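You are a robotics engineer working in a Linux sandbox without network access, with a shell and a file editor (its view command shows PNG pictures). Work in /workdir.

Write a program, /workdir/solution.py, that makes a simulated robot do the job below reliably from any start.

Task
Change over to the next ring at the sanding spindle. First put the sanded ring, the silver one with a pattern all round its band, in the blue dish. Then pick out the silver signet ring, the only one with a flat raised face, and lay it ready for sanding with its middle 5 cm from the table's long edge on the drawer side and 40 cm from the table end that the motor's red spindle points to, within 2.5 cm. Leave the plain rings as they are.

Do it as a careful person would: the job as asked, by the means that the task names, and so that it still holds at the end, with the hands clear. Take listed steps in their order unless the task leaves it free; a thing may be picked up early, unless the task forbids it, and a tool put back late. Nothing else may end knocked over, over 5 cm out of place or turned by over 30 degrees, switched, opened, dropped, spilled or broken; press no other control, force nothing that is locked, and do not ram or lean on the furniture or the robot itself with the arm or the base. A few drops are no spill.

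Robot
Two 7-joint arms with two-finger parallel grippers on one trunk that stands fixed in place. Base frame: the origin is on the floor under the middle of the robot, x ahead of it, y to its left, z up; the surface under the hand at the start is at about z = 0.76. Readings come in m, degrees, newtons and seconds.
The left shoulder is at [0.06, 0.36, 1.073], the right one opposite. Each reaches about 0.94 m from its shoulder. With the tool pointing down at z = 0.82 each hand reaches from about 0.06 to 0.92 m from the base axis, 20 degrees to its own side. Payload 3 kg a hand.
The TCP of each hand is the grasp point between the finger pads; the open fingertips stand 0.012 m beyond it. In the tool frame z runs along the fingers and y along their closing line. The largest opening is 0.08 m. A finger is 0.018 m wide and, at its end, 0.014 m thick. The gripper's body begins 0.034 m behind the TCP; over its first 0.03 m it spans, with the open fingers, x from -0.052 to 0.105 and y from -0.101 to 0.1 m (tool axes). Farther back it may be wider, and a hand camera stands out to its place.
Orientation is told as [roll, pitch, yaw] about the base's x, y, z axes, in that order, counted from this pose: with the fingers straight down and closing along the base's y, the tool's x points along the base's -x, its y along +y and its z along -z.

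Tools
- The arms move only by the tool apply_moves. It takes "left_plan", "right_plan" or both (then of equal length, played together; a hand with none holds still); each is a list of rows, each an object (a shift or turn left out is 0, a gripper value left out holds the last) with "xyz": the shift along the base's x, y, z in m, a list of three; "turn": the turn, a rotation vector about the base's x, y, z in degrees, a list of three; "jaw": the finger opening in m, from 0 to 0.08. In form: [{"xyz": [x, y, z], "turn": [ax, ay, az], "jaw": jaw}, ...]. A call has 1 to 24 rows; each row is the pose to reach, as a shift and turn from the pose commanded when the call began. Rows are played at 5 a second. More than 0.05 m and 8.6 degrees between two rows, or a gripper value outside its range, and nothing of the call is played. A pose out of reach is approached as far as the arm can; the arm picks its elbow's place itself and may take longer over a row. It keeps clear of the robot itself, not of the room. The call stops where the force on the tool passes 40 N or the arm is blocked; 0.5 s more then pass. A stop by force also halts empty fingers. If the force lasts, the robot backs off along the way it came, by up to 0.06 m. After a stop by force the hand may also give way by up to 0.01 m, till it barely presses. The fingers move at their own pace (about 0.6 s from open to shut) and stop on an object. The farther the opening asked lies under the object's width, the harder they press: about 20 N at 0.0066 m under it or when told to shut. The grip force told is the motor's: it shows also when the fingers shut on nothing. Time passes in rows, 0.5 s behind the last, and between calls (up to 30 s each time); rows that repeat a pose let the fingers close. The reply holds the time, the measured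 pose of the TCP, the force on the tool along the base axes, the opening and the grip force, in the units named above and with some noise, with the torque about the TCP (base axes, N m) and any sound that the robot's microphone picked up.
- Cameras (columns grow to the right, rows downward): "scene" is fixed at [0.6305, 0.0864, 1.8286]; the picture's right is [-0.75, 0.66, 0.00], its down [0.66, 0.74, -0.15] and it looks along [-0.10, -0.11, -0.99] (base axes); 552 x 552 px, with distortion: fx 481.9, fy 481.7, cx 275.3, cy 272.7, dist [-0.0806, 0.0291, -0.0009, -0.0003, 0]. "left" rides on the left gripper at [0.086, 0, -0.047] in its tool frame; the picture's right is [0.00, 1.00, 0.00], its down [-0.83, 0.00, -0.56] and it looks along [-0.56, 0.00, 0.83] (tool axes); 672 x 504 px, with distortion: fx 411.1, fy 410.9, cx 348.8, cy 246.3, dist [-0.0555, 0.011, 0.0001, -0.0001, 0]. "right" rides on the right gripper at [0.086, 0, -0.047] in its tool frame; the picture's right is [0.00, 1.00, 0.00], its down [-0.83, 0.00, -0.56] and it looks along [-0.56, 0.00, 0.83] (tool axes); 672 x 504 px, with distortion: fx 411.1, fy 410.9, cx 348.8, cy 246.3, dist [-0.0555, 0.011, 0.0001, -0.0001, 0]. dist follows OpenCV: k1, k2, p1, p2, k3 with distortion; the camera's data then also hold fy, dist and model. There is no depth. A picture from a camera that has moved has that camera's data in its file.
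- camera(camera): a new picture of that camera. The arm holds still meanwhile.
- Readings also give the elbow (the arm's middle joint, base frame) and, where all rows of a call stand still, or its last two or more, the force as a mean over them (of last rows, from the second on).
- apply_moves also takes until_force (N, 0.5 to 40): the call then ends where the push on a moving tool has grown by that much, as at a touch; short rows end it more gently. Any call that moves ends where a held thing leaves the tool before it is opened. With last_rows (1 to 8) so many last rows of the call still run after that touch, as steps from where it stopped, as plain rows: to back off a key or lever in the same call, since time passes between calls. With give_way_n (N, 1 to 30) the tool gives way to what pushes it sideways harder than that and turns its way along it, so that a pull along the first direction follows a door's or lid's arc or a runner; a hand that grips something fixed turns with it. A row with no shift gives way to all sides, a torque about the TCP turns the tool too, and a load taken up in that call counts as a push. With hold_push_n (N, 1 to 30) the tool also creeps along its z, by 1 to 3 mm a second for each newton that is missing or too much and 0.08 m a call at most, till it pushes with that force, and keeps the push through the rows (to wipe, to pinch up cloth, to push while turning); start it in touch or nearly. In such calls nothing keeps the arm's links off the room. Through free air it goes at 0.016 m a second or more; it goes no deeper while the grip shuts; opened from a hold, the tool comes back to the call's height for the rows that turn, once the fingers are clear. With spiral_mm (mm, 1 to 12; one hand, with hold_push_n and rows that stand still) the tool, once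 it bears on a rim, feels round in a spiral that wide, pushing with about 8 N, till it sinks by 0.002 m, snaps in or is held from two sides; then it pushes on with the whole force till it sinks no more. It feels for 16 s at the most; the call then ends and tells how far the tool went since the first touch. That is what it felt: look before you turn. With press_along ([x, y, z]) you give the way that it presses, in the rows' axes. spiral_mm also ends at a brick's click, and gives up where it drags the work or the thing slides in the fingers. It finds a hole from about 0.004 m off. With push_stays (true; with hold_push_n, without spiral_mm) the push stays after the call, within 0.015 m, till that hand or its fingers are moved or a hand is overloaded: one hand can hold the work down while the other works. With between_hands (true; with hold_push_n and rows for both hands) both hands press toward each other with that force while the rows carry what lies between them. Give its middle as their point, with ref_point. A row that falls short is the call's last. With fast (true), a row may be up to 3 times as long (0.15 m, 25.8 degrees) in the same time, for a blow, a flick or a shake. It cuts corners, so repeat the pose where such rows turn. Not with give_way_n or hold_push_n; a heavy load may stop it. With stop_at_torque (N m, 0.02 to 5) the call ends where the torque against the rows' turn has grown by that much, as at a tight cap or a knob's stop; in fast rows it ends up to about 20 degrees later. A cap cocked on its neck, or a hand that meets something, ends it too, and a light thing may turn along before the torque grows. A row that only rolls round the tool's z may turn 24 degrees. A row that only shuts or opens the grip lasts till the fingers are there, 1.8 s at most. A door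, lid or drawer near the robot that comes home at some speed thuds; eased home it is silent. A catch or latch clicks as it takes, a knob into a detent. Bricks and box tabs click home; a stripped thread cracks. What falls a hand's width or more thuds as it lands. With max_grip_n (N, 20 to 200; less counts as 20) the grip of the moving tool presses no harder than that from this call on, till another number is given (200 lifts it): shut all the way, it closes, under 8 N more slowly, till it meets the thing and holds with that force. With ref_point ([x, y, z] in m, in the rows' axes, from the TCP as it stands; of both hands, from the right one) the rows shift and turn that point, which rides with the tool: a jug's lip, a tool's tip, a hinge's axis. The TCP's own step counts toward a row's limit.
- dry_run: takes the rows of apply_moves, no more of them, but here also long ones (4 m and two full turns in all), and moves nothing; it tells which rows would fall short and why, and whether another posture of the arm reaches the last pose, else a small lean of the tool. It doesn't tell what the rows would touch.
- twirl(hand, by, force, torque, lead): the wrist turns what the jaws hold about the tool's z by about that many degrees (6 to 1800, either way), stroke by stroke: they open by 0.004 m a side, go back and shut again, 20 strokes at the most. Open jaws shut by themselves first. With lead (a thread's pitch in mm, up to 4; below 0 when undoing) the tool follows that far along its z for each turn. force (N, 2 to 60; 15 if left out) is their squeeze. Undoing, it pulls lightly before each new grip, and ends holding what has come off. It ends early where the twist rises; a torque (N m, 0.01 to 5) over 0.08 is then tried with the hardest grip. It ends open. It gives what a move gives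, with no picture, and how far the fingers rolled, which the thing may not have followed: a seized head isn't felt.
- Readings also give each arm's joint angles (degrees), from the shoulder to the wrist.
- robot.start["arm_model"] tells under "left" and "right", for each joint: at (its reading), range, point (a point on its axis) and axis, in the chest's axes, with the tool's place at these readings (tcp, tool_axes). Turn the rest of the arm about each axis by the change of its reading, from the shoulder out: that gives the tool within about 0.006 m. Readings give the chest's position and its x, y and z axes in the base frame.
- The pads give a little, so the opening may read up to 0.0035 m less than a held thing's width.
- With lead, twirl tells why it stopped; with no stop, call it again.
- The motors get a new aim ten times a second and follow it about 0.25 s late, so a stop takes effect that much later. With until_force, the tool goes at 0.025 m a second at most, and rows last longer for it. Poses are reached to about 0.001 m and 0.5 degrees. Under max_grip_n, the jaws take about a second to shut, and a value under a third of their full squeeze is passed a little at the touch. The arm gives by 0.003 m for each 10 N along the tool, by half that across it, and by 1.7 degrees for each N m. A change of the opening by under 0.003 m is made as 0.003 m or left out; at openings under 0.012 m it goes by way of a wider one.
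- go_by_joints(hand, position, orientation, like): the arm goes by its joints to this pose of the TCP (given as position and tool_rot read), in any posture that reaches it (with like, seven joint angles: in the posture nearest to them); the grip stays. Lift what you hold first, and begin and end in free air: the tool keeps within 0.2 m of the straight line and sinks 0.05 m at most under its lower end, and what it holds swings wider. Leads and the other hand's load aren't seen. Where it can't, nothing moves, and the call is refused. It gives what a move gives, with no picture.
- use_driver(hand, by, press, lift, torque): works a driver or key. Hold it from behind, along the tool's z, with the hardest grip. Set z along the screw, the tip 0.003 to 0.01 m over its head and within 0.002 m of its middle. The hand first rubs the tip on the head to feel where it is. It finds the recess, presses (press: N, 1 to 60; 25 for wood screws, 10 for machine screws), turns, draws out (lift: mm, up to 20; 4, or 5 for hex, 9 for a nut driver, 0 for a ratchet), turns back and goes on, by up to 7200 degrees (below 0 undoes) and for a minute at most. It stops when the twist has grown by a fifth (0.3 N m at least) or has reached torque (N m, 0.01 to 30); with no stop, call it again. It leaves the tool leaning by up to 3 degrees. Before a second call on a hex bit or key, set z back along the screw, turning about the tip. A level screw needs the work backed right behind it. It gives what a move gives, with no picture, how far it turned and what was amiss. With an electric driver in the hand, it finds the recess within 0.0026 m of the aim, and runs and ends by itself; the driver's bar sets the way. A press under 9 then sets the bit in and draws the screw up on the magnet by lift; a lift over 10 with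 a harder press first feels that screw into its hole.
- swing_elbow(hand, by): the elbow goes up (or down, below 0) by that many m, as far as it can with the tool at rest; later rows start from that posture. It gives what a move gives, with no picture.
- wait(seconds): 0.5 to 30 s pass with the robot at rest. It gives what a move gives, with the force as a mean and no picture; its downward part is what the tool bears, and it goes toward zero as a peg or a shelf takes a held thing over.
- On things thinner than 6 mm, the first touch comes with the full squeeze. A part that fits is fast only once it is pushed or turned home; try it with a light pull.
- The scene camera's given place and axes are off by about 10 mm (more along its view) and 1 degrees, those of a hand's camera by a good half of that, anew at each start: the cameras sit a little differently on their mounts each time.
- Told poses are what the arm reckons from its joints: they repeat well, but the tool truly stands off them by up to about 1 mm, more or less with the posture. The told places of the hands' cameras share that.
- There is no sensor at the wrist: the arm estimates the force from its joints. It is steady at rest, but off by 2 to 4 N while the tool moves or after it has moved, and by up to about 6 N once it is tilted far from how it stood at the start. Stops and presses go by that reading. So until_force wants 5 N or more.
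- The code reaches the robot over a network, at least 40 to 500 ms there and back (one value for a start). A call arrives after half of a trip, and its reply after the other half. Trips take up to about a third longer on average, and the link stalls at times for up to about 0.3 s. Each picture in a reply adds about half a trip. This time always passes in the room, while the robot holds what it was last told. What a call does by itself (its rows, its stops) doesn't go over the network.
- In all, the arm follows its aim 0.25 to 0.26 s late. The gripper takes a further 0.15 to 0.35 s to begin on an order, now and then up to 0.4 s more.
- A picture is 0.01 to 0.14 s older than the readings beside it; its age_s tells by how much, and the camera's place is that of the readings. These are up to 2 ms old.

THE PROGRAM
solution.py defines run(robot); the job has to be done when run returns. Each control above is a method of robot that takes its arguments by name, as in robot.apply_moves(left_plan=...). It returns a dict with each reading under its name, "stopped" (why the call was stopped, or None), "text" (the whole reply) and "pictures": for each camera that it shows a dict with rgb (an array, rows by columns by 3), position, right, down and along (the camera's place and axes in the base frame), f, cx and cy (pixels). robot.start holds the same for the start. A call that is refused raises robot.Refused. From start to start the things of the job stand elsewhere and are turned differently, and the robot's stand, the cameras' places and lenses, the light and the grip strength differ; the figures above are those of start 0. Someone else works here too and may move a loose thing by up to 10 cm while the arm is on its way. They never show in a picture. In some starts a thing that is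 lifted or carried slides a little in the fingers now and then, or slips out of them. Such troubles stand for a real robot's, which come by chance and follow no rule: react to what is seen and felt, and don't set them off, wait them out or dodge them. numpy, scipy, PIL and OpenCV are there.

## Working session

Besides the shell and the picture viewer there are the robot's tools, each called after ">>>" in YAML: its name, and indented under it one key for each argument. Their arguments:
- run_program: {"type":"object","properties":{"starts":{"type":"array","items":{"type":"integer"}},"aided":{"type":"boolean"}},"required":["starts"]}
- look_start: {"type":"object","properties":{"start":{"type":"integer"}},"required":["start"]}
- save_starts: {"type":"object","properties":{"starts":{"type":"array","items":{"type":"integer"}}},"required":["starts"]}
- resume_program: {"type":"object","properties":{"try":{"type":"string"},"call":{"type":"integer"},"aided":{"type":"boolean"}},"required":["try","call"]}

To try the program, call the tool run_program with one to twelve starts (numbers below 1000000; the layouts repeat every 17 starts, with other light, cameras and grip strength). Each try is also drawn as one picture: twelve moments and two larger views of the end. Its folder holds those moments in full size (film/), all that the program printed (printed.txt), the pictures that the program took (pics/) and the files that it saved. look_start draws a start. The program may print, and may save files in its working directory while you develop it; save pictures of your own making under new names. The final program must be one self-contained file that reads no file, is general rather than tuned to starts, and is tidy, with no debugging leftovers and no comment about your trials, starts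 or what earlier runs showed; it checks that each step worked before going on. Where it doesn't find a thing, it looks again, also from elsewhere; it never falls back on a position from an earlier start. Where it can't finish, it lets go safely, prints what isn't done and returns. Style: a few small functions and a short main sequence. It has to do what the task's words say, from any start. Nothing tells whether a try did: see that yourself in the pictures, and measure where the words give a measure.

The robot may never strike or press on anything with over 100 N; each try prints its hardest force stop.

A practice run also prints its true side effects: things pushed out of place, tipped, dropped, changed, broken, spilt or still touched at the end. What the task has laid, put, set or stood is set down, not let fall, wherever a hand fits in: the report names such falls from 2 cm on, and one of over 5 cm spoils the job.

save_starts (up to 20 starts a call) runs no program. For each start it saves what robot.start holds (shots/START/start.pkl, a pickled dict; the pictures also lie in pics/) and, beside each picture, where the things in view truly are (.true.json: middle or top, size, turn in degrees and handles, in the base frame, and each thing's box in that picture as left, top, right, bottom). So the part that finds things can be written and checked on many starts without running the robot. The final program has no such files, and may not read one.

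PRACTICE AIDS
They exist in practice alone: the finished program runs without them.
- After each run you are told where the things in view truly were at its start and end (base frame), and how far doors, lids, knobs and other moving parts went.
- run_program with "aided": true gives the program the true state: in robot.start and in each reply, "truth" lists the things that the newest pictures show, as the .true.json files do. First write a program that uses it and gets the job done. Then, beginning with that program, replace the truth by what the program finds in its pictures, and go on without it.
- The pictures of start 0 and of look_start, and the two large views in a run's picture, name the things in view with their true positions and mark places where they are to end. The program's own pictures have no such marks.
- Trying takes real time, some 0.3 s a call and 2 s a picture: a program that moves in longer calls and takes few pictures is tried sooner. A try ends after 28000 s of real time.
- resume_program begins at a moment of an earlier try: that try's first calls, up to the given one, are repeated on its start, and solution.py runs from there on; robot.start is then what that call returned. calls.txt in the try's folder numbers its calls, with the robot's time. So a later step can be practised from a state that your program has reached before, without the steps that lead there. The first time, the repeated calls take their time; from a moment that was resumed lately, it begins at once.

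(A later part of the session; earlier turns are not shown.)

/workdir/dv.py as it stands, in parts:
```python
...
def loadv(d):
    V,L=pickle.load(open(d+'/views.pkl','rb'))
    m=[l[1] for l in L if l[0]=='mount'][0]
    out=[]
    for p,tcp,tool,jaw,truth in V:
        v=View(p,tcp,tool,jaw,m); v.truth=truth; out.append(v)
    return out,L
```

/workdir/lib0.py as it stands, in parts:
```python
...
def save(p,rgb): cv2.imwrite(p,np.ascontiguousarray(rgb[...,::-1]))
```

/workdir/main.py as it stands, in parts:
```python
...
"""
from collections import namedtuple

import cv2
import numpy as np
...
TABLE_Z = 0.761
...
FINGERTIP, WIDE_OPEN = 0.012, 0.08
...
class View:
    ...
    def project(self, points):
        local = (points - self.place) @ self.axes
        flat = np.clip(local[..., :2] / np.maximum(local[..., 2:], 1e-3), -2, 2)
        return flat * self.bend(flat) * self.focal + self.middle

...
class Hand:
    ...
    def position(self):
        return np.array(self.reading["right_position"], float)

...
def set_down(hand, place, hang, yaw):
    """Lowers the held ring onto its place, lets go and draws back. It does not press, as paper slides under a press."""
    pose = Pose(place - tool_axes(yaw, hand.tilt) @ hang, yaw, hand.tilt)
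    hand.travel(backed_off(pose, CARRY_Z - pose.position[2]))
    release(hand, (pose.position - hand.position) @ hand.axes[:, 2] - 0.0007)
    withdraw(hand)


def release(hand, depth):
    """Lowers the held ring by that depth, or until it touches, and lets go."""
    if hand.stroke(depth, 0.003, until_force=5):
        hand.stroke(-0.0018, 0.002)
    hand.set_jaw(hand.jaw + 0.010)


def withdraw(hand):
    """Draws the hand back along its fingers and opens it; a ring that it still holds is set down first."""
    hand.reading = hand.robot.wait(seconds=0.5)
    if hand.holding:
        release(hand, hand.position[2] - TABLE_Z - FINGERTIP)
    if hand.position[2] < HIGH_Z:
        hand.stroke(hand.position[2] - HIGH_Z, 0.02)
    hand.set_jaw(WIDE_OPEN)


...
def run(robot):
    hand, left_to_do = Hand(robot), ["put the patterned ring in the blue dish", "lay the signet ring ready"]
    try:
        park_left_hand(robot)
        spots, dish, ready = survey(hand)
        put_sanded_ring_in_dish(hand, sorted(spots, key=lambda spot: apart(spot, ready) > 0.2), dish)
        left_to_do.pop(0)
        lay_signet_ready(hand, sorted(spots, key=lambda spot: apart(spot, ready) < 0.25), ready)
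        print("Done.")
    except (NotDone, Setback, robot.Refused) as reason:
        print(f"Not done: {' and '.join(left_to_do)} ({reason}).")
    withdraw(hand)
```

```bash
cd /workdir && cat dbg.py fault.py dv.py lib0.py; ls runs/011_start303 runs/011_start303/*; cat runs/011_start303/log.txt; cat runs/011_start303/printed.txt
```

```text
# ======== development wrapper ========
import pickle as _pk, time as _time, functools as _ft
_LOG=[];_F=open('log.txt','w');_VIEWS=[]
def _p(*a): print(*a,file=_F,flush=True)
def _s(x):
    if isinstance(x,View): return 'V%d'%x.n
    if isinstance(x,Ring): return 'Ring(%s r%.1f s%.2f q%.2f p%.3f%s)'%(np.round(x.top,4).tolist(),x.radius*1e3,np.hypot(*x.slope),x.quality,x.pattern,''.join(' %s=%s'%(k,_s(getattr(x,k))) for k in x._fields[5:]))
    if isinstance(x,Kind): return x.name
    if isinstance(x,Hand): return 'H'
    if isinstance(x,np.ndarray): return str(np.round(x,4).tolist()) if x.size<9 else 'arr%s'%(x.shape,)
    if isinstance(x,(list,tuple)): return '('+', '.join(_s(y) for y in x[:12])+')'
    if isinstance(x,float): return '%.4g'%x
    return str(x)[:60]
def _wrap(name):
    f=globals()[name]
    def g(*a,**k):
        t=_time.process_time()
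        try: r=f(*a,**k)
        except Exception as e:
            _p(name,'RAISES',repr(e)); raise
        _p(name,_s(a)[:150],'->',_s(r),'[%.1fs]'%(_time.process_time()-t))
        if name in('scan',): _LOG.append((name,a[1:],r))
        if name=='roomiest_pose': _p('   gaps',np.round(clearances(a[4],r,a[3])*1e3,1)); _LOG.append((name,a[1:],tuple(r)))
        return r
    globals()[name]=g
for _n in 'fit_mount calibrate find_ready_spot find_dish scan inspect roomiest_pose sighted_shift pick set_down find_loose'.split():
    if _n in globals(): _wrap(_n)
_pic=Hand.picture
def _picture(self):
    v=_pic(self); v.n=len(_VIEWS); _VIEWS.append((v.picture,v.tcp,v.tool,v.jaw,self.robot.last_truth)); _LOG[:1]=[('mount',self.mount)] if not _LOG or _LOG[0][0]=='mount' else _LOG[:1]
    return v
Hand.picture=_picture
class _Spy:
    def __init__(s,r): s.r=r; s.start=r.start; s.Refused=r.Refused; s.seen={}; s.last_truth=None; s.n=0; s.note(r.start)
    def note(s,r):
        s.last_truth=r.get('truth')
        for t in r.get('truth') or []:
            if 'centre' in t and any(k in t['name'] for k in('patterned','signet','dish')):
                v=(tuple(t['centre']),t.get('tilt'))
                if t['name'] not in s.seen or np.abs(np.subtract(v[0],s.seen[t['name']][0])).max()>0.0015 or abs(v[1]-s.seen[t['name']][1])>3: _p('      TRUTH',t['name'],v); s.seen[t['name']]=v
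    def camera(s,**k):
        r=s.r.camera(**k); s.note(r); return r
    def apply_moves(s,**k):
        r=s.r.apply_moves(**k); s.n+=1; plan=k.get('right_plan')
        if plan and (r['stopped'] or r['right_position'][2]<0.83 or 'jaw' in plan[0]):
            _p('   mv#%d t%.1f'%(s.n,r['time']),len(plan),{a:b for a,b in k.items() if a!='right_plan'},plan[0].get('jaw',''),r['right_position'],r['right_tool_rot'],'w',r['right_grip_width'],'g',r['right_grasp_force'],'F',r['right_ft_force'],r['stopped'] or '',[l for l in r['text'].split('\n') if 'sound' in l or 'hear' in l] or '')
        return r
    def __getattr__(s,n): return getattr(s.r,n)
_run=run
def run(robot):
    try: _run(_Spy(robot))
    finally: _pk.dump((_VIEWS,_LOG),open('views.pkl','wb'))


# ======== fault injection (development only) ========
import random as _rnd
_base=run
def run(robot):
    seed=int(abs(robot.start['right_position'][0]*1e4+robot.start['left_position'][1]*1e6+robot.start['pictures']['left']['rgb'].sum()))
    R=_rnd.Random(seed); state={'drops':[R.uniform(.05,.95),None,R.uniform(.05,.95)],'n':0}
    am=_Spy.apply_moves
    def apply_moves(s,**k):
        plan=k.get('right_plan')
        held=getattr(s,'held',False)
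        if plan and held and len(plan)>=9 and 'turn' in plan[0] and not getattr(s,'counted',False):
            s.counted=True; n=state['n']; state['n']+=1
            if n<3 and state['drops'][n]:
                cut=max(1,int(state['drops'][n]*(len(plan)-3)))
                rows=[dict(r) for r in plan[:cut+3]]; rows[cut]['jaw']=0.027
                am(s,right_plan=rows); _p('*** FAULT drop',n); s.held=False
                r=am(s,right_plan=[{'jaw':0.0}]*3); r['stopped']='left the tool'; return r
        r=am(s,**k); s.held=r['right_grasp_force']>8 and r['right_grip_width']>0.005
        if not s.held: s.counted=False
        return r
    _Spy.apply_moves=apply_moves
    _base(robot)
import pickle,glob,numpy as np
from main import *
from lib0 import save
def loadv(d):
    V,L=pickle.load(open(d+'/views.pkl','rb'))
    m=[l[1] for l in L if l[0]=='mount'][0]
    out=[]
    for p,tcp,tool,jaw,truth in V:
        v=View(p,tcp,tool,jaw,m); v.truth=truth; out.append(v)
    return out,L
import pickle,json,numpy as np,cv2
def load(s):
    d=pickle.load(open(f'shots/{s}/start.pkl','rb'))
    T={}
    for c in ('scene','left','right'):
        T[c]=json.load(open(f'shots/{s}/pics/000_{c}.true.json'))['things']
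    return d,T
def save(p,rgb): cv2.imwrite(p,np.ascontiguousarray(rgb[...,::-1]))
runs/011_start303/calls.txt
runs/011_start303/film.png
runs/011_start303/log.txt
runs/011_start303/printed.txt
runs/011_start303/solution.py
runs/011_start303/views.pkl

runs/011_start303:
calls.txt
film
film.png
log.txt
pics
printed.txt
solution.py
views.pkl

runs/011_start303/film:
00_0s.png
01_12s.png
02_38s.png
03_51s.png
04_64s.png
05_83s.png
06_98s.png
07_125s.png
08_143s.png
09_160s.png
10_187s.png
11_198s.png

runs/011_start303/pics:
000_left.json
000_left.png
000_right.json
000_right.png
000_scene.json
000_scene.png
003_right.json
003_right.png
006_right.json
006_right.png
008_right.json
008_right.png
010_right.json
010_right.png
013_right.json
013_right.png
015_right.json
015_right.png
018_right.json
018_right.png
021_right.json
021_right.png
023_right.json
023_right.png
025_right.json
025_right.png
028_right.json
028_right.png
030_right.json
030_right.png
032_right.json
032_right.png
035_right.json
035_right.png
037_right.json
037_right.png
039_right.json
039_right.png
043_right.json
043_right.png
058_right.json
058_right.png
060_right.json
060_right.png
063_right.json
063_right.png
065_right.json
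065_right.png
068_right.json
068_right.png
070_right.json
070_right.png
072_right.json
072_right.png
075_right.json
075_right.png
077_right.json
077_right.png
079_right.json
079_right.png
082_right.json
082_right.png
084_right.json
084_right.png
086_right.json
086_right.png
089_right.json
089_right.png
091_right.json
091_right.png
093_right.json
093_right.png
096_right.json
096_right.png
098_right.json
098_right.png
100_right.json
100_right.png
103_right.json
103_right.png
105_right.json
105_right.png
107_right.json
107_right.png
110_right.json
110_right.png
112_right.json
112_right.png
114_right.json
114_right.png
117_right.json
117_right.png
119_right.json
119_right.png
121_right.json
121_right.png
124_right.json
124_right.png
126_right.json
126_right.png
128_right.json
128_right.png
131_right.json
131_right.png
133_right.json
133_right.png
135_right.json
135_right.png
138_right.json
138_right.png
140_right.json
140_right.png
142_right.json
142_right.png
144_right.json
144_right.png
147_right.json
147_right.png
149_right.json
149_right.png
151_right.json
151_right.png
156_right.json
156_right.png
158_right.json
158_right.png
160_right.json
160_right.png
      TRUTH large patterned polished silver ring ((0.47, 0.2, 0.767), 0)
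      TRUTH dish for sanded rings ((0.698, -0.197, 0.769), 0)
      TRUTH mid-size cast silver signet ring ((0.697, -0.001, 0.769), 6)
      TRUTH casting dish ((0.715, 0.0, 0.769), 0)
fit_mount ((V3, V4, V5, V6), [0.4507, 0.2071, 0.761]) -> [0.0011, -0.0005, 0.0073, -0.0095, -0.0073, 0.0003] [1.1s]
calibrate (H, (V0, V1, V2, V3)) -> None [1.2s]
find_ready_spot ((V0, V1, V2, V3)) -> [0.398, 0.142, 0.761] [3.6s]
find_dish ((V0, V1, V2, V3), (0.6, -0.1), 0.42) -> ([0.696, -0.196, 0.764], [[-0.9781, 0.2079], [-0.2079, -0.9781]]) [0.4s]
scan (H, [0.478, 0.242, 0.761], 0.32, 0.2, 0.13) -> arr(3344, 3) [5.5s]
inspect (H, [0.468, 0.202, 0.769]) -> ((Ring([0.4682, 0.2007, 0.7741] r11.4 s0.01 q0.97 p0.135), Ring([0.481, 0.1369, 0.77] r10.9 s0.02 q0.89 p0.040), Ring([0.502, 0.1968, 0.7688] r10.0 s0.00 q0.90 p0.013), Ring([0.4553, 0.1437, 0.771] r10.7 s0.01 q0.67 p0.026), Ring([0.4, 0.2926, 0.7685] r9.9 s0.04 q0.86 p0.030)), (V10, V11, V12)) [1.0s]
find_dish ((V10, V11, V12), [0.4682, 0.2007, 0.7741], 0.15) -> None [0.1s]
scan (H, [0.4682, 0.2007, 0.7674], 0.2, 0.07, 0.055) -> arr(731, 3) [1.0s]
roomiest_pose (H, [0.4682, 0.2007, 0.7606], 0.0035, 0.0298, arr(2380, 3), (0, -7, -14)) -> ([0.4655, 0.1987, 0.7774], 36, -14) [0.1s]
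   gaps [ 4.8 10.9  6.2  5.7 27.1 22.8 40. ]
   mv#18 t51.2 5 {} 0.029804500649617725 [0.4441, 0.2171, 0.883] [0.2, 10.2, 45.1] w 0.0294 g 0.0 F [-1.2, 2.5, -0.5]  
   mv#19 t52.9 5 {}  [0.4578, 0.1938, 0.8164] [0.0, -14.3, 36.1] w 0.0294 g 0.0 F [-2.6, 2.5, 0.4]  
sighted_shift (V16, Ring([0.4682, 0.2007, 0.7741] r11.4 s0.01 q0.97 p0.135)) -> [0.0006, -0.0, 0.0] [0.0s]
   mv#20 t54.4 4 {}  [0.4625, 0.196, 0.7963] [0.0, -14.2, 35.7] w 0.0294 g 0.1 F [0.5, 2.8, -2.5]  
   mv#21 t55.4 2 {}  [0.4621, 0.196, 0.7965] [-0.2, -13.7, 36.2] w 0.0294 g 0.0 F [-1.4, 1.9, -1.1]  
   mv#22 t57.6 8 {'until_force': 7}  [0.4662, 0.1987, 0.7775] [-0.2, -13.7, 36.2] w 0.0294 g 0.1 F [-0.7, 2.3, -1.8]  
   mv#23 t59.6 5 {} 0.0 [0.4662, 0.1987, 0.7776] [-0.2, -13.7, 36.2] w 0.023 g 23.1 F [-0.7, 2.4, -1.8]  
   mv#24 t61.2 5 {}  [0.4599, 0.1946, 0.8079] [-0.2, -13.7, 36.2] w 0.023 g 22.8 F [-0.6, 2.5, -1.0]  
pick (H, patterned ring, Ring([0.4682, 0.2007, 0.7741] r11.4 s0.01 q0.97 p0.135), (Ring([0.481, 0.1369, 0.77] r10.9 s0.02 q0.89 p0.040), Ring([0.502, 0.196 -> [0.0009, 0.0001, 0.0173] [1.2s]
   mv#25 t63.6 9 {}  [0.5718, 0.0088, 0.8084] [0.3, -13.8, 23.8] w 0.027 g 0.0 F [-1.6, 3.4, -0.5]  
*** FAULT drop 0
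   mv#26 t65.4 3 {} 0.0 [0.5716, 0.0087, 0.8083] [0.2, -13.8, 23.7] w 0.0 g 18.0 F [-1.1, 3.5, -0.5]  
   mv#28 t70.7 5 {} 0.08 [0.5535, 0.0006, 0.8887] [0.3, -13.8, 23.8] w 0.0801 g 0.0 F [-0.4, 2.2, -1.1]  
      TRUTH large patterned polished silver ring ((0.558, 0.057, 0.772), 90)
inspect (H, [0.5716, 0.0087, 0.8083]) -> ((), (V17, V18, V19)) [0.6s]
inspect (H, [0.558, 0.058, 0.769]) -> ((), (V24, V25, V26)) [0.6s]
inspect (H, [0.696, 0.034, 0.769]) -> ((Ring([0.6947, 0.0327, 0.7721] r10.2 s0.00 q0.75 p0.005), Ring([0.7012, -0.0325, 0.7735] r11.2 s0.04 q0.58 p0.006), Ring([0.6965, 0.0002, 0.7734] r10.7 s0.21 q0.80 p0.007)), (V27, V28, V29)) [0.8s]
inspect (H, [0.703, -0.03, 0.769]) -> ((Ring([0.6946, 0.0328, 0.7725] r10.1 s0.01 q0.65 p0.005), Ring([0.7007, -0.0324, 0.7744] r11.2 s0.01 q0.81 p0.008), Ring([0.6965, 0.0004, 0.7738] r10.6 s0.19 q0.71 p0.007)), (V30, V31, V32)) [0.8s]
inspect (H, [0.48, 0.138, 0.769]) -> ((Ring([0.4807, 0.1369, 0.7706] r10.9 s0.01 q0.96 p0.010), Ring([0.5019, 0.1968, 0.7691] r9.8 s0.02 q0.84 p0.009), Ring([0.4551, 0.1455, 0.7717] r10.7 s0.05 q0.68 p0.012)), (V33, V34, V35)) [0.8s]
inspect (H, [0.501, 0.196, 0.769]) -> ((Ring([0.4805, 0.1369, 0.7702] r10.9 s0.01 q0.87 p0.018), Ring([0.5016, 0.1967, 0.7691] r9.9 s0.01 q0.94 p0.012), Ring([0.455, 0.1456, 0.7714] r10.9 s0.03 q0.68 p0.023)), (V36, V37, V38)) [0.8s]
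inspect (H, [0.638, 0.199, 0.769]) -> ((Ring([0.6331, 0.1945, 0.7775] r11.9 s0.01 q0.98 p0.010)), (V39, V40, V41)) [1.0s]
inspect (H, [0.361, -0.004, 0.769]) -> ((), (V42, V43, V44)) [0.6s]
inspect (H, [0.402, -0.156, 0.769]) -> ((), (V45, V46, V47)) [0.7s]
inspect (H, [0.4, -0.207, 0.769]) -> ((), (V48, V49, V50)) [0.7s]
inspect (H, [0.764, -0.042, 0.769]) -> ((Ring([0.7007, -0.0323, 0.7735] r11.4 s0.03 q0.71 p0.007), Ring([0.6963, 0.0007, 0.7728] r10.6 s0.20 q0.77 p0.007)), (V55, V56, V57)) [0.7s]
inspect (H, [0.402, 0.293, 0.769]) -> ((Ring([0.5022, 0.1966, 0.7686] r9.9 s0.02 q0.94 p0.012), Ring([0.4004, 0.2928, 0.7678] r9.9 s0.06 q0.92 p0.024)), (V58, V59, V60)) [0.8s]
   mv#76 t197.6 5 {} 0.08 [0.3965, 0.2615, 0.8906] [-0.2, 0.0, 80.2] w 0.0801 g 0.0 F [-1.1, 2.0, -1.8]  
patterned ring: the ring slipped out of the fingers; looking again
Not done: put the patterned ring in the blue dish and lay the signet ring ready (the patterned ring was not found).
```

```bash
cd /workdir && cat > t_303.py <<'E'
from dv import *
V,L=loadv('runs/011_start303')
c=np.array([0.558,0.057,0.772])
tiles=[]
for n in (17,18,19,24,25,26):
    v=V[n]; u=v.project(c).astype(int); print(n,u)
    x0=np.clip(u[0]-80,0,672-160); y0=np.clip(u[1]-80,0,504-160)
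    tiles.append(cv2.resize(v.rgb[y0:y0+160,x0:x0+160],None,fx=2.5,fy=2.5,interpolation=cv2.INTER_CUBIC))
save('viz/a.png',np.vstack([np.hstack(tiles[:3]),np.hstack(tiles[3:])]))
print([t for t in V[24].truth if 'patterned' in t['name']])
E
python3 t_303.py
```

```text
17 [479 209]
18 [468 294]
19 [396 341]
24 [346 260]
25 [347 258]
26 [347 258]
[{'name': 'large patterned polished silver ring', 'centre': [0.558, 0.057, 0.772], 'size': [0.024, 0.024, 0.014], 'yaw': 4.0, 'tilt': 90, 'foot_top_z': [0.76, 0.784]}]
```

View /workdir/viz/a.png

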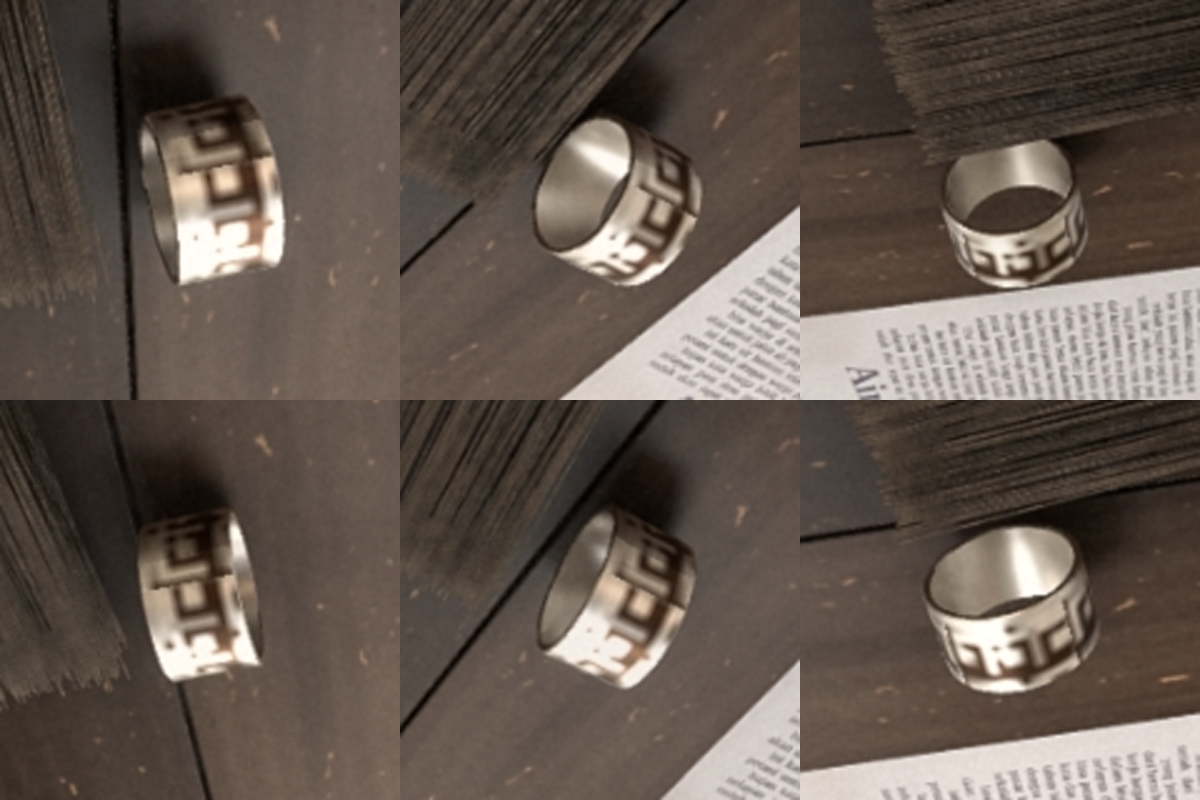

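```bash
cd /workdir && cp main.py main_bak1.py && python3 - <<'E'
s=open('main.py').read()
s=s.replace("from collections import namedtuple\n","from collections import namedtuple\nfrom contextlib import suppress\n")
s=s.replace('''    """Lowers the held ring onto its place, lets go and draws back. It does not press, as paper slides under a press."""''',
'''    """Lowers the held ring onto its place without pressing, lets go and draws back."""''')
s=s.replace('''    if hand.holding:
        release(hand, hand.position[2] - TABLE_Z - FINGERTIP)
''','''    if hand.holding:
        with suppress(Setback):
            release(hand, hand.position[2] - TABLE_Z - FINGERTIP)
''')
s=s.replace('''        print(f"Not done: {' and '.join(left_to_do)} ({reason}).")
    withdraw(hand)''','''        print(f"Not done: {' and '.join(left_to_do)} ({reason}).")
    with suppress(Setback, robot.Refused):
        withdraw(hand)''')
open('main.py','w').write(s)
E
awk 'length>120{print FILENAME":"FNR": "length}' main.py; python3 -m pyflakes main.py 2>&1 | head; cp main.py solution.py; tail -5 solution.py; ls runs | tail -20
```

```text
main.py:34: 124
main.py:81: 124
main.py:182: 128
main.py:234: 124
main.py:252: 131
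main.py:258: 122
main.py:277: 122
main.py:312: 124
main.py:320: 132
main.py:327: 127
main.py:350: 141
main.py:400: 122
main.py:439: 125
main.py:440: 121
main.py:498: 125
main.py:499: 131
main.py:510: 123
python3.13: No module named pyflakes
        print("Done.")
    except (NotDone, Setback, robot.Refused) as reason:
        print(f"Not done: {' and '.join(left_to_do)} ({reason}).")
    with suppress(Setback, robot.Refused):
        withdraw(hand)
009_start113
009_start114
009_start115
009_start116
009_start117
009_start118
010_start2001
010_start2002
010_start2003
010_start2004
010_start2005
010_start2006
010_start2007
010_start2008
011_start301
011_start302
011_start303
011_start304
011_start305
011_start306
```

>>> run_program:
  starts: [5001,5002,5003,5004,5005,5006,5007,5008,5009,5010,5011,5012]

```text
start 5001: the program ran to its end; ended at 172 s after 97 calls; force stops 0; side effects: none; picture: runs/012_start5001/film.png
truly, at the start (base frame, m): large patterned polished silver ring middle [0.449, 0.163, 0.767], turned -71.0 degrees; dish for sanded rings middle [0.744, -0.238, 0.769], turned -5.0 degrees; mid-size cast silver signet ring middle [0.697, -0.051, 0.769], turned -140.0 degrees; newspaper before the tray top [0.39, 0.15, 0.762], turned -90.0 degrees; sanding spindle middle [0.461, 0.318, 0.845], turned to 0.0 degrees (shut 0.0, open 360.0); dust tray middle [0.529, 0.279, 0.783], turned -87.0 degrees; kitchen scale tare button middle [0.4, -0.259, 0.779], slid to -0.0 (shut 0.0, open 0.002); brown wire scrap middle [0.445, 0.257, 0.765], turned -90.0 degrees; kitchen scale middle [0.49, -0.21, 0.769], turned -94.0 degrees; upper newspaper sheet middle [0.54, 0.218, 0.761], its own corners [[0.343, 0.385, 0.761], [0.352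, 0.041, 0.765], [0.737, 0.05, 0.764], [0.728, 0.395, 0.766]], 100% lying open; lower newspaper sheet middle [0.542, 0.24, 0.76], its own corners [[0.345, 0.391, 0.76], [0.37, 0.062, 0.76], [0.738, 0.089, 0.761], [0.714, 0.418, 0.761]], 100% lying open; wire scrap middle [0.45, 0.298, 0.765], turned -90.0 degrees; wire scrap middle [0.505, 0.328, 0.765], turned -90.0 degrees; small narrow plain cast silver ring middle [0.503, 0.146, 0.765], turned -90.0 degrees; brown wire scrap middle [0.543, 0.159, 0.762], turned -90.0 degrees; small narrow plain cast silver ring middle [0.402, 0.242, 0.764], turned -90.0 degrees
truly, at the end (base frame, m): large patterned polished silver ring middle [0.746, -0.236, 0.771], turned -141.0 degrees; dish for sanded rings middle [0.744, -0.238, 0.769], turned -5.0 degrees; mid-size cast silver signet ring middle [0.402, 0.091, 0.765], turned 120.0 degrees; newspaper before the tray top [0.39, 0.15, 0.762], turned -90.0 degrees; mid-size wide plain polished silver ring middle [0.455, 0.109, 0.772], turned -166.0 degrees; mid-size wide plain polished silver ring middle [0.456, 0.097, 0.766], turned 147.0 degrees; mid-size wide plain cast silver ring middle [0.482, 0.087, 0.765], turned -90.0 degrees; paint brush middle [0.465, -0.045, 0.768], turned 6.0 degrees; small narrow plain cast silver ring middle [0.503, 0.146, 0.765], turned -90.0 degrees; small narrow plain cast silver ring middle [0.402, 0.242, 0.764], turned -90.0 degrees; brown wire scrap middle [0.543, 0.159, 0.762], turned -90.0 degrees; brown wire scrap middle [0.445, 0.257, 0.765], turned -90.0 degrees; upper newspaper sheet middle [0.54, 0.218, 0.761], its own corners [[0.343, 0.385, 0.761], [0.352, 0.041, 0.765], [0.737, 0.05, 0.764], [0.728, 0.395, 0.766]], 100% lying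 open; sanding spindle middle [0.461, 0.318, 0.845], turned to 0.0 degrees (shut 0.0, open 360.0); lower newspaper sheet middle [0.542, 0.24, 0.76], its own corners [[0.345, 0.391, 0.76], [0.369, 0.062, 0.76], [0.738, 0.089, 0.761], [0.714, 0.418, 0.761]], 100% lying open; wire scrap middle [0.45, 0.299, 0.765], turned -90.0 degrees
truly, parts that move: sanding spindle turns from 0 (shut) to 360 (open) degrees: 0 at the start, 0 to 0 on the way, 0 at the end; kitchen scale tare button slides from 0 (shut) to 2 (open) mm: -0 at the start, -0 to -0 on the way, -0 at the end; pliers handle turns from 0 (shut) to 35 (open) degrees: 0 at the start, 0 to 0 on the way, 0 at the end
Done.

start 5002: the program ran to its end; ended at 160 s after 103 calls; force stops 0; side effects: none; picture: runs/012_start5002/film.png
truly, at the start (base frame, m): large patterned polished silver ring middle [0.47, 0.1, 0.767], turned -90.0 degrees; dish for sanded rings middle [0.737, -0.253, 0.769], turned 151.0 degrees; mid-size cast silver signet ring middle [0.697, -0.101, 0.769], turned -140.0 degrees; newspaper before the tray top [0.39, 0.1, 0.762], turned -90.0 degrees; dust tray middle [0.529, 0.229, 0.783], turned -87.0 degrees; upper newspaper sheet middle [0.54, 0.168, 0.761], its own corners [[0.343, 0.335, 0.761], [0.352, -0.009, 0.765], [0.737, 0.0, 0.764], [0.728, 0.345, 0.766]], 100% lying open; brown wire scrap middle [0.543, 0.109, 0.762], turned -90.0 degrees; lower newspaper sheet middle [0.542, 0.19, 0.76], its own corners [[0.345, 0.341, 0.76], [0.369, 0.012, 0.76], [0.738, 0.039, 0.761], [0.714, 0.368, 0.761]], 100% lying open; red polishing mop middle [0.635, 0.094, 0.769], turned -90.0 degrees; small narrow plain cast silver ring middle [0.503, 0.096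, 0.765], turned -90.0 degrees; kitchen scale middle [0.49, -0.26, 0.769], turned -94.0 degrees; mid-size wide plain polished silver ring middle [0.455, 0.057, 0.772], turned -168.0 degrees; wire scrap middle [0.505, 0.278, 0.765], turned -90.0 degrees; mid-size wide plain cast silver ring middle [0.482, 0.037, 0.765], turned -90.0 degrees; mid-size wide plain polished silver ring middle [0.456, 0.043, 0.766], turned 148.0 degrees; kitchen scale tare button middle [0.4, -0.309, 0.779], slid to -0.0 (shut 0.0, open 0.002)
truly, at the end (base frame, m): large patterned polished silver ring middle [0.737, -0.251, 0.771], turned -116.0 degrees; dish for sanded rings middle [0.737, -0.253, 0.769], turned 151.0 degrees; mid-size cast silver signet ring middle [0.4, 0.042, 0.765], turned 132.0 degrees; newspaper before the tray top [0.39, 0.1, 0.762], turned -90.0 degrees; mid-size wide plain polished silver ring middle [0.455, 0.059, 0.772], turned -167.0 degrees; mid-size wide plain polished silver ring middle [0.456, 0.046, 0.766], turned 147.0 degrees; mid-size wide plain cast silver ring middle [0.482, 0.037, 0.765], turned -90.0 degrees; paint brush middle [0.465, -0.095, 0.768], turned 6.0 degrees; small narrow plain cast silver ring middle [0.503, 0.096, 0.765], turned -90.0 degrees; small narrow plain cast silver ring middle [0.402, 0.192, 0.764], turned -90.0 degrees; brown wire scrap middle [0.543, 0.109, 0.762], turned -90.0 degrees; upper newspaper sheet middle [0.54, 0.168, 0.761], its own corners [[0.343, 0.335, 0.761], [0.352, -0.009, 0.765], [0.737, 0.0, 0.764], [0.728, 0.345, 0.766]], 100% lying open; sanding spindle middle [0.461, 0.268, 0.845], turned to 0.0 degrees (shut 0.0, open 360.0); lower newspaper sheet middle [0.542, 0.19, 0.76], its own corners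 [[0.345, 0.341, 0.76], [0.369, 0.012, 0.76], [0.738, 0.039, 0.761], [0.714, 0.368, 0.761]], 100% lying open; dust tray middle [0.529, 0.229, 0.783], turned -87.0 degrees; red polishing mop middle [0.635, 0.094, 0.769], turned -90.0 degrees
truly, parts that move: kitchen scale tare button slides from 0 (shut) to 2 (open) mm: -0 at the start, -0 to -0 on the way, -0 at the end; sanding spindle turns from 0 (shut) to 360 (open) degrees: 0 at the start, 0 to 0 on the way, 0 at the end
Done.

start 5003: the program ran to its end; ended at 167 s after 96 calls; force stops 0; side effects: none; picture: runs/012_start5003/film.png
truly, at the start (base frame, m): large patterned polished silver ring middle [0.524, 0.134, 0.767], turned 5.0 degrees; dish for sanded rings middle [0.716, -0.237, 0.769], turned 178.0 degrees; mid-size cast silver signet ring middle [0.647, -0.051, 0.769], turned -140.0 degrees; newspaper before the tray top [0.34, 0.15, 0.762], turned -90.0 degrees; sanding spindle middle [0.411, 0.318, 0.845], turned to 0.0 degrees (shut 0.0, open 360.0); dust tray middle [0.479, 0.279, 0.783], turned -87.0 degrees; red polishing mop middle [0.585, 0.144, 0.769], turned -90.0 degrees; lower newspaper sheet middle [0.492, 0.24, 0.76], its own corners [[0.295, 0.391, 0.76], [0.319, 0.062, 0.76], [0.688, 0.089, 0.761], [0.664, 0.419, 0.761]], 100% lying open; upper newspaper sheet middle [0.49, 0.218, 0.761], its own corners [[0.293, 0.385, 0.761], [0.302, 0.041, 0.765], [0.687, 0.05, 0.764], [0.678, 0.395, 0.766]], 100% lying open; kitchen scale middle [0.44, -0.21, 0.769], turned -94.0 degrees; small narrow plain cast silver ring middle [0.453, 0.146, 0.765], turned -90.0 degrees; large wide plain cast silver ring middle [0.652, -0.083, 0.769], turned -73.0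 degrees; paint brush middle [0.415, -0.045, 0.768], turned 6.0 degrees; mid-size wide plain polished silver ring middle [0.405, 0.109, 0.772], turned -167.0 degrees; mid-size wide plain cast silver ring middle [0.432, 0.087, 0.765], turned -90.0 degrees; small narrow plain cast silver ring middle [0.352, 0.242, 0.764], turned -90.0 degrees
truly, at the end (base frame, m): large patterned polished silver ring middle [0.718, -0.236, 0.771], turned -140.0 degrees; dish for sanded rings middle [0.716, -0.237, 0.769], turned 178.0 degrees; mid-size cast silver signet ring middle [0.354, 0.091, 0.765], turned 128.0 degrees; newspaper before the tray top [0.34, 0.15, 0.762], turned -90.0 degrees; mid-size wide plain polished silver ring middle [0.405, 0.109, 0.772], turned -167.0 degrees; mid-size wide plain polished silver ring middle [0.406, 0.097, 0.766], turned 147.0 degrees; mid-size wide plain cast silver ring middle [0.432, 0.087, 0.765], turned -90.0 degrees; paint brush middle [0.415, -0.045, 0.768], turned 6.0 degrees; small narrow plain cast silver ring middle [0.453, 0.146, 0.765], turned -90.0 degrees; small narrow plain cast silver ring middle [0.352, 0.242, 0.764], turned -90.0 degrees; brown wire scrap middle [0.493, 0.159, 0.762], turned -90.0 degrees; upper newspaper sheet middle [0.49, 0.218, 0.761], its own corners [[0.293, 0.385, 0.761], [0.302, 0.041, 0.765], [0.687, 0.05, 0.764], [0.678, 0.395, 0.766]], 100% lying open; sanding spindle middle [0.411, 0.318, 0.845], turned to 0.0 degrees (shut 0.0, open 360.0); lower newspaper sheet middle [0.492, 0.24, 0.76], its own corners [[0.295, 0.391, 0.76], [0.319, 0.062, 0.76], [0.688, 0.089, 0.761], [0.664, 0.419, 0.761]], 100% lying open; wire scrap middle [0.4, 0.299, 0.765], turned -90.0 degrees; dust tray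 middle [0.479, 0.279, 0.783], turned -87.0 degrees
truly, parts that move: sanding spindle turns from 0 (shut) to 360 (open) degrees: 0 at the start, 0 to 0 on the way, 0 at the end; pliers handle turns from 0 (shut) to 35 (open) degrees: 0 at the start, 0 to 0 on the way, 0 at the end; kitchen scale tare button slides from 0 (shut) to 2 (open) mm: -0 at the start, -0 to -0 on the way, -0 at the end
Done.

start 5004: the program ran to its end; ended at 153 s after 96 calls; force stops 0; side effects: none; picture: runs/012_start5004/film.png
truly, at the start (base frame, m): large patterned polished silver ring middle [0.476, 0.113, 0.767], turned 16.0 degrees; dish for sanded rings middle [0.69, -0.294, 0.769], turned 79.0 degrees; mid-size cast silver signet ring middle [0.697, -0.101, 0.769], turned -140.0 degrees; newspaper before the tray top [0.39, 0.1, 0.762], turned -90.0 degrees; sanding spindle middle [0.461, 0.268, 0.845], turned to 0.0 degrees (shut 0.0, open 360.0); dust tray middle [0.529, 0.229, 0.783], turned -87.0 degrees; upper newspaper sheet middle [0.54, 0.168, 0.761], its own corners [[0.343, 0.335, 0.761], [0.352, -0.009, 0.765], [0.737, 0.0, 0.764], [0.728, 0.345, 0.766]], 100% lying open; lower newspaper sheet middle [0.542, 0.19, 0.76], its own corners [[0.345, 0.341, 0.76], [0.369, 0.012, 0.76], [0.738, 0.039, 0.761], [0.714, 0.368, 0.761]], 100% lying open; brown wire scrap middle [0.543, 0.109, 0.762], turned -90.0 degrees; red polishing mop middle [0.635, 0.094, 0.769], turned -90.0 degrees; small narrow plain cast silver ring middle [0.503, 0.096, 0.765], turned -90.0 degrees; wire scrap middle [0.505, 0.278, 0.765], turned -90.0 degrees; mid-size wide plain polished silver ring middle [0.455, 0.059, 0.772], turned -167.0 degrees;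 kitchen scale tare button middle [0.4, -0.309, 0.779], slid to -0.0 (shut 0.0, open 0.002); kitchen scale middle [0.49, -0.26, 0.769], turned -94.0 degrees; mid-size wide plain cast silver ring middle [0.482, 0.037, 0.765], turned -90.0 degrees
truly, at the end (base frame, m): large patterned polished silver ring middle [0.691, -0.292, 0.771], turned -94.0 degrees; dish for sanded rings middle [0.69, -0.294, 0.769], turned 79.0 degrees; mid-size cast silver signet ring middle [0.397, 0.04, 0.765], turned -152.0 degrees; newspaper before the tray top [0.39, 0.1, 0.762], turned -90.0 degrees; mid-size wide plain polished silver ring middle [0.455, 0.059, 0.772], turned -167.0 degrees; mid-size wide plain polished silver ring middle [0.456, 0.047, 0.766], turned 147.0 degrees; mid-size wide plain cast silver ring middle [0.482, 0.037, 0.765], turned -90.0 degrees; small narrow plain cast silver ring middle [0.503, 0.096, 0.765], turned -90.0 degrees; paint brush middle [0.465, -0.095, 0.768], turned 6.0 degrees; small narrow plain cast silver ring middle [0.402, 0.192, 0.764], turned -90.0 degrees; brown wire scrap middle [0.543, 0.109, 0.762], turned -90.0 degrees; upper newspaper sheet middle [0.54, 0.168, 0.761], its own corners [[0.343, 0.335, 0.761], [0.352, -0.009, 0.766], [0.737, 0.0, 0.764], [0.728, 0.345, 0.766]], 100% lying open; sanding spindle middle [0.461, 0.268, 0.845], turned to 0.0 degrees (shut 0.0, open 360.0); lower newspaper sheet middle [0.542, 0.19, 0.76], its own corners [[0.345, 0.341, 0.76], [0.369, 0.012, 0.76], [0.738, 0.039, 0.761], [0.714, 0.368, 0.761]], 100% lying open; wire scrap middle [0.45, 0.248, 0.765], turned -90.0 degrees; dust tray middle [0.529, 0.229, 0.783], turned -87.0 degrees
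truly, parts that move: sanding spindle turns from 0 (shut) to 360 (open) degrees: 0 at the start, 0 to 0 on the way, 0 at the end; kitchen scale tare button slides from 0 (shut) to 2 (open) mm: -0 at the start, -0 to -0 on the way, -0 at the end
Done.

start 5005: the program ran to its end; ended at 155 s after 97 calls; force stops 0; side effects: none; picture: runs/012_start5005/film.png
truly, at the start (base frame, m): large patterned polished silver ring middle [0.471, 0.161, 0.767], turned -47.0 degrees; dish for sanded rings middle [0.693, -0.209, 0.769], turned 61.0 degrees; mid-size cast silver signet ring middle [0.697, -0.051, 0.769], turned -140.0 degrees; newspaper before the tray top [0.39, 0.15, 0.762], turned -90.0 degrees; kitchen scale middle [0.49, -0.21, 0.769], turned -94.0 degrees; kitchen scale tare button middle [0.4, -0.259, 0.779], slid to -0.0 (shut 0.0, open 0.002); red polishing mop middle [0.635, 0.144, 0.769], turned -90.0 degrees; upper newspaper sheet middle [0.54, 0.218, 0.761], its own corners [[0.343, 0.385, 0.761], [0.352, 0.041, 0.765], [0.737, 0.05, 0.764], [0.728, 0.395, 0.766]], 100% lying open; dust tray middle [0.529, 0.279, 0.783], turned -87.0 degrees; lower newspaper sheet middle [0.542, 0.24, 0.76], its own corners [[0.345, 0.391, 0.76], [0.37, 0.062, 0.76], [0.738, 0.089, 0.761], [0.714, 0.418, 0.761]], 100% lying open; small narrow plain cast silver ring middle [0.503, 0.146, 0.765], turned -90.0 degrees; paint brush middle [0.465, -0.045, 0.768], turned 6.0 degrees; mid-size wide plain cast silver ring middle [0.482, 0.087, 0.765], turned -90.0 degrees; mid-size wide plain polished silver ring middle [0.455, 0.109, 0.772], turned -167.0 degrees; small narrow plain cast silver ring middle [0.696, -0.018, 0.768], turned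 153.0 degrees; mid-size wide plain polished silver ring middle [0.456, 0.097, 0.766], turned 147.0 degrees
truly, at the end (base frame, m): large patterned polished silver ring middle [0.694, -0.207, 0.771], turned -157.0 degrees; dish for sanded rings middle [0.693, -0.209, 0.769], turned 61.0 degrees; mid-size cast silver signet ring middle [0.397, 0.09, 0.765], turned -53.0 degrees; newspaper before the tray top [0.39, 0.15, 0.762], turned -90.0 degrees; mid-size wide plain polished silver ring middle [0.455, 0.109, 0.772], turned -167.0 degrees; mid-size wide plain polished silver ring middle [0.456, 0.097, 0.766], turned 147.0 degrees; mid-size wide plain cast silver ring middle [0.482, 0.087, 0.765], turned -90.0 degrees; small narrow plain cast silver ring middle [0.503, 0.146, 0.765], turned -90.0 degrees; paint brush middle [0.465, -0.045, 0.768], turned 6.0 degrees; small narrow plain cast silver ring middle [0.402, 0.242, 0.764], turned -90.0 degrees; brown wire scrap middle [0.543, 0.159, 0.762], turned -90.0 degrees; upper newspaper sheet middle [0.54, 0.218, 0.761], its own corners [[0.343, 0.385, 0.761], [0.352, 0.041, 0.766], [0.737, 0.05, 0.764], [0.728, 0.395, 0.766]], 100% lying open; sanding spindle middle [0.461, 0.318, 0.845], turned to 0.0 degrees (shut 0.0, open 360.0); lower newspaper sheet middle [0.542, 0.24, 0.76], its own corners [[0.345, 0.391, 0.76], [0.37, 0.062, 0.76], [0.738, 0.089, 0.761], [0.714, 0.418, 0.761]], 100% lying open; wire scrap middle [0.45, 0.298, 0.765], turned -90.0 degrees; dust tray middle [0.529, 0.279, 0.783], turned -87.0 degrees
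truly, parts that move: kitchen scale tare button slides from 0 (shut) to 2 (open) mm: -0 at the start, -0 to -0 on the way, -0 at the end; sanding spindle turns from 0 (shut) to 360 (open) degrees: 0 at the start, 0 to 0 on the way, 0 at the end
Done.

start 5006: the program ran to its end; ended at 177 s after 98 calls; force stops 0; side effects: none; picture: runs/012_start5006/film.png
truly, at the start (base frame, m): large patterned polished silver ring middle [0.385, 0.2, 0.767], turned 44.0 degrees; dish for sanded rings middle [0.7, -0.185, 0.769], turned -169.0 degrees; mid-size cast silver signet ring middle [0.647, -0.001, 0.769], turned -140.0 degrees; newspaper before the tray top [0.34, 0.2, 0.762], turned -90.0 degrees; sanding spindle middle [0.411, 0.368, 0.845], turned to 0.0 degrees (shut 0.0, open 360.0); kitchen scale middle [0.44, -0.16, 0.769], turned -94.0 degrees; dust tray middle [0.479, 0.329, 0.783], turned -87.0 degrees; lower newspaper sheet middle [0.492, 0.29, 0.76], its own corners [[0.295, 0.441, 0.76], [0.32, 0.112, 0.76], [0.688, 0.139, 0.761], [0.664, 0.468, 0.761]], 100% lying open; upper newspaper sheet middle [0.49, 0.268, 0.761], its own corners [[0.293, 0.435, 0.761], [0.302, 0.091, 0.765], [0.687, 0.1, 0.764], [0.678, 0.445, 0.766]], 100% lying open; wire scrap middle [0.455, 0.378, 0.765], turned -90.0 degrees; brown wire scrap middle [0.493, 0.209, 0.762], turned -90.0 degrees; large wide plain cast silver ring middle [0.652, -0.033, 0.769], turned -73.0 degrees; red polishing mop middle [0.585, 0.194, 0.769], turned -90.0 degrees; small narrow plain cast silver ring middle [0.453, 0.196, 0.765], turned -90.0 degrees; small narrow plain cast silver ring middle [0.352, 0.292, 0.764], turned -90.0 degrees; paint brush middle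 [0.415, 0.005, 0.768], turned 6.0 degrees
truly, at the end (base frame, m): large patterned polished silver ring middle [0.702, -0.183, 0.771], turned -22.0 degrees; dish for sanded rings middle [0.7, -0.185, 0.769], turned -169.0 degrees; mid-size cast silver signet ring middle [0.352, 0.142, 0.765], turned 126.0 degrees; newspaper before the tray top [0.34, 0.2, 0.762], turned -90.0 degrees; mid-size wide plain polished silver ring middle [0.405, 0.159, 0.772], turned -167.0 degrees; mid-size wide plain polished silver ring middle [0.406, 0.147, 0.766], turned 147.0 degrees; mid-size wide plain cast silver ring middle [0.432, 0.137, 0.765], turned -90.0 degrees; paint brush middle [0.415, 0.005, 0.768], turned 6.0 degrees; small narrow plain cast silver ring middle [0.453, 0.196, 0.765], turned -90.0 degrees; small narrow plain cast silver ring middle [0.352, 0.292, 0.764], turned -90.0 degrees; brown wire scrap middle [0.493, 0.209, 0.762], turned -90.0 degrees; upper newspaper sheet middle [0.49, 0.268, 0.761], its own corners [[0.293, 0.435, 0.761], [0.302, 0.091, 0.765], [0.687, 0.1, 0.764], [0.678, 0.445, 0.766]], 100% lying open; sanding spindle middle [0.411, 0.368, 0.845], turned to 0.0 degrees (shut 0.0, open 360.0); lower newspaper sheet middle [0.492, 0.29, 0.76], its own corners [[0.295, 0.441, 0.76], [0.32, 0.112, 0.76], [0.688, 0.139, 0.761], [0.664, 0.468, 0.761]], 100% lying open; dust tray middle [0.479, 0.329, 0.783], turned -87.0 degrees; red polishing mop middle [0.585, 0.194, 0.769], turned -90.0 degrees
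truly, parts that move: sanding spindle turns from 0 (shut) to 360 (open) degrees: 0 at the start, 0 to 0 on the way, 0 at the end; kitchen scale tare button slides from 0 (shut) to 2 (open) mm: -0 at the start, -0 to -0 on the way, -0 at the end
patterned ring: the ring slipped out of the fingers; looking again
Done.

start 5007: the program ran to its end; ended at 154 s after 96 calls; force stops 0; side effects: none; picture: runs/012_start5007/film.png
truly, at the start (base frame, m): large patterned polished silver ring middle [0.607, 0.074, 0.767], turned -42.0 degrees; dish for sanded rings middle [0.817, -0.283, 0.769], turned -40.0 degrees; mid-size cast silver signet ring middle [0.747, -0.101, 0.769], turned -140.0 degrees; newspaper before the tray top [0.44, 0.1, 0.762], turned -90.0 degrees; sanding spindle middle [0.511, 0.268, 0.845], turned to 0.0 degrees (shut 0.0, open 360.0); dust tray middle [0.579, 0.229, 0.783], turned -87.0 degrees; red polishing mop middle [0.685, 0.094, 0.769], turned -90.0 degrees; upper newspaper sheet middle [0.59, 0.168, 0.761], its own corners [[0.393, 0.335, 0.761], [0.402, -0.009, 0.765], [0.787, 0.0, 0.764], [0.778, 0.345, 0.766]], 100% lying open; lower newspaper sheet middle [0.592, 0.19, 0.76], its own corners [[0.395, 0.341, 0.76], [0.419, 0.012, 0.76], [0.788, 0.039, 0.761], [0.764, 0.368, 0.761]], 100% lying open; brown wire scrap middle [0.593, 0.109, 0.762], turned -90.0 degrees; small narrow plain cast silver ring middle [0.553, 0.096, 0.765], turned -90.0 degrees; kitchen scale middle [0.54, -0.26, 0.769], turned -94.0 degrees; wire scrap middle [0.555, 0.278, 0.765], turned -90.0 degrees; mid-size wide plain polished silver ring middle [0.505, 0.059, 0.772], turned -167.0 degrees; mid-size wide plain cast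 silver ring middle [0.532, 0.037, 0.765], turned -90.0 degrees; kitchen scale tare button middle [0.45, -0.309, 0.779], slid to -0.0 (shut 0.0, open 0.002)
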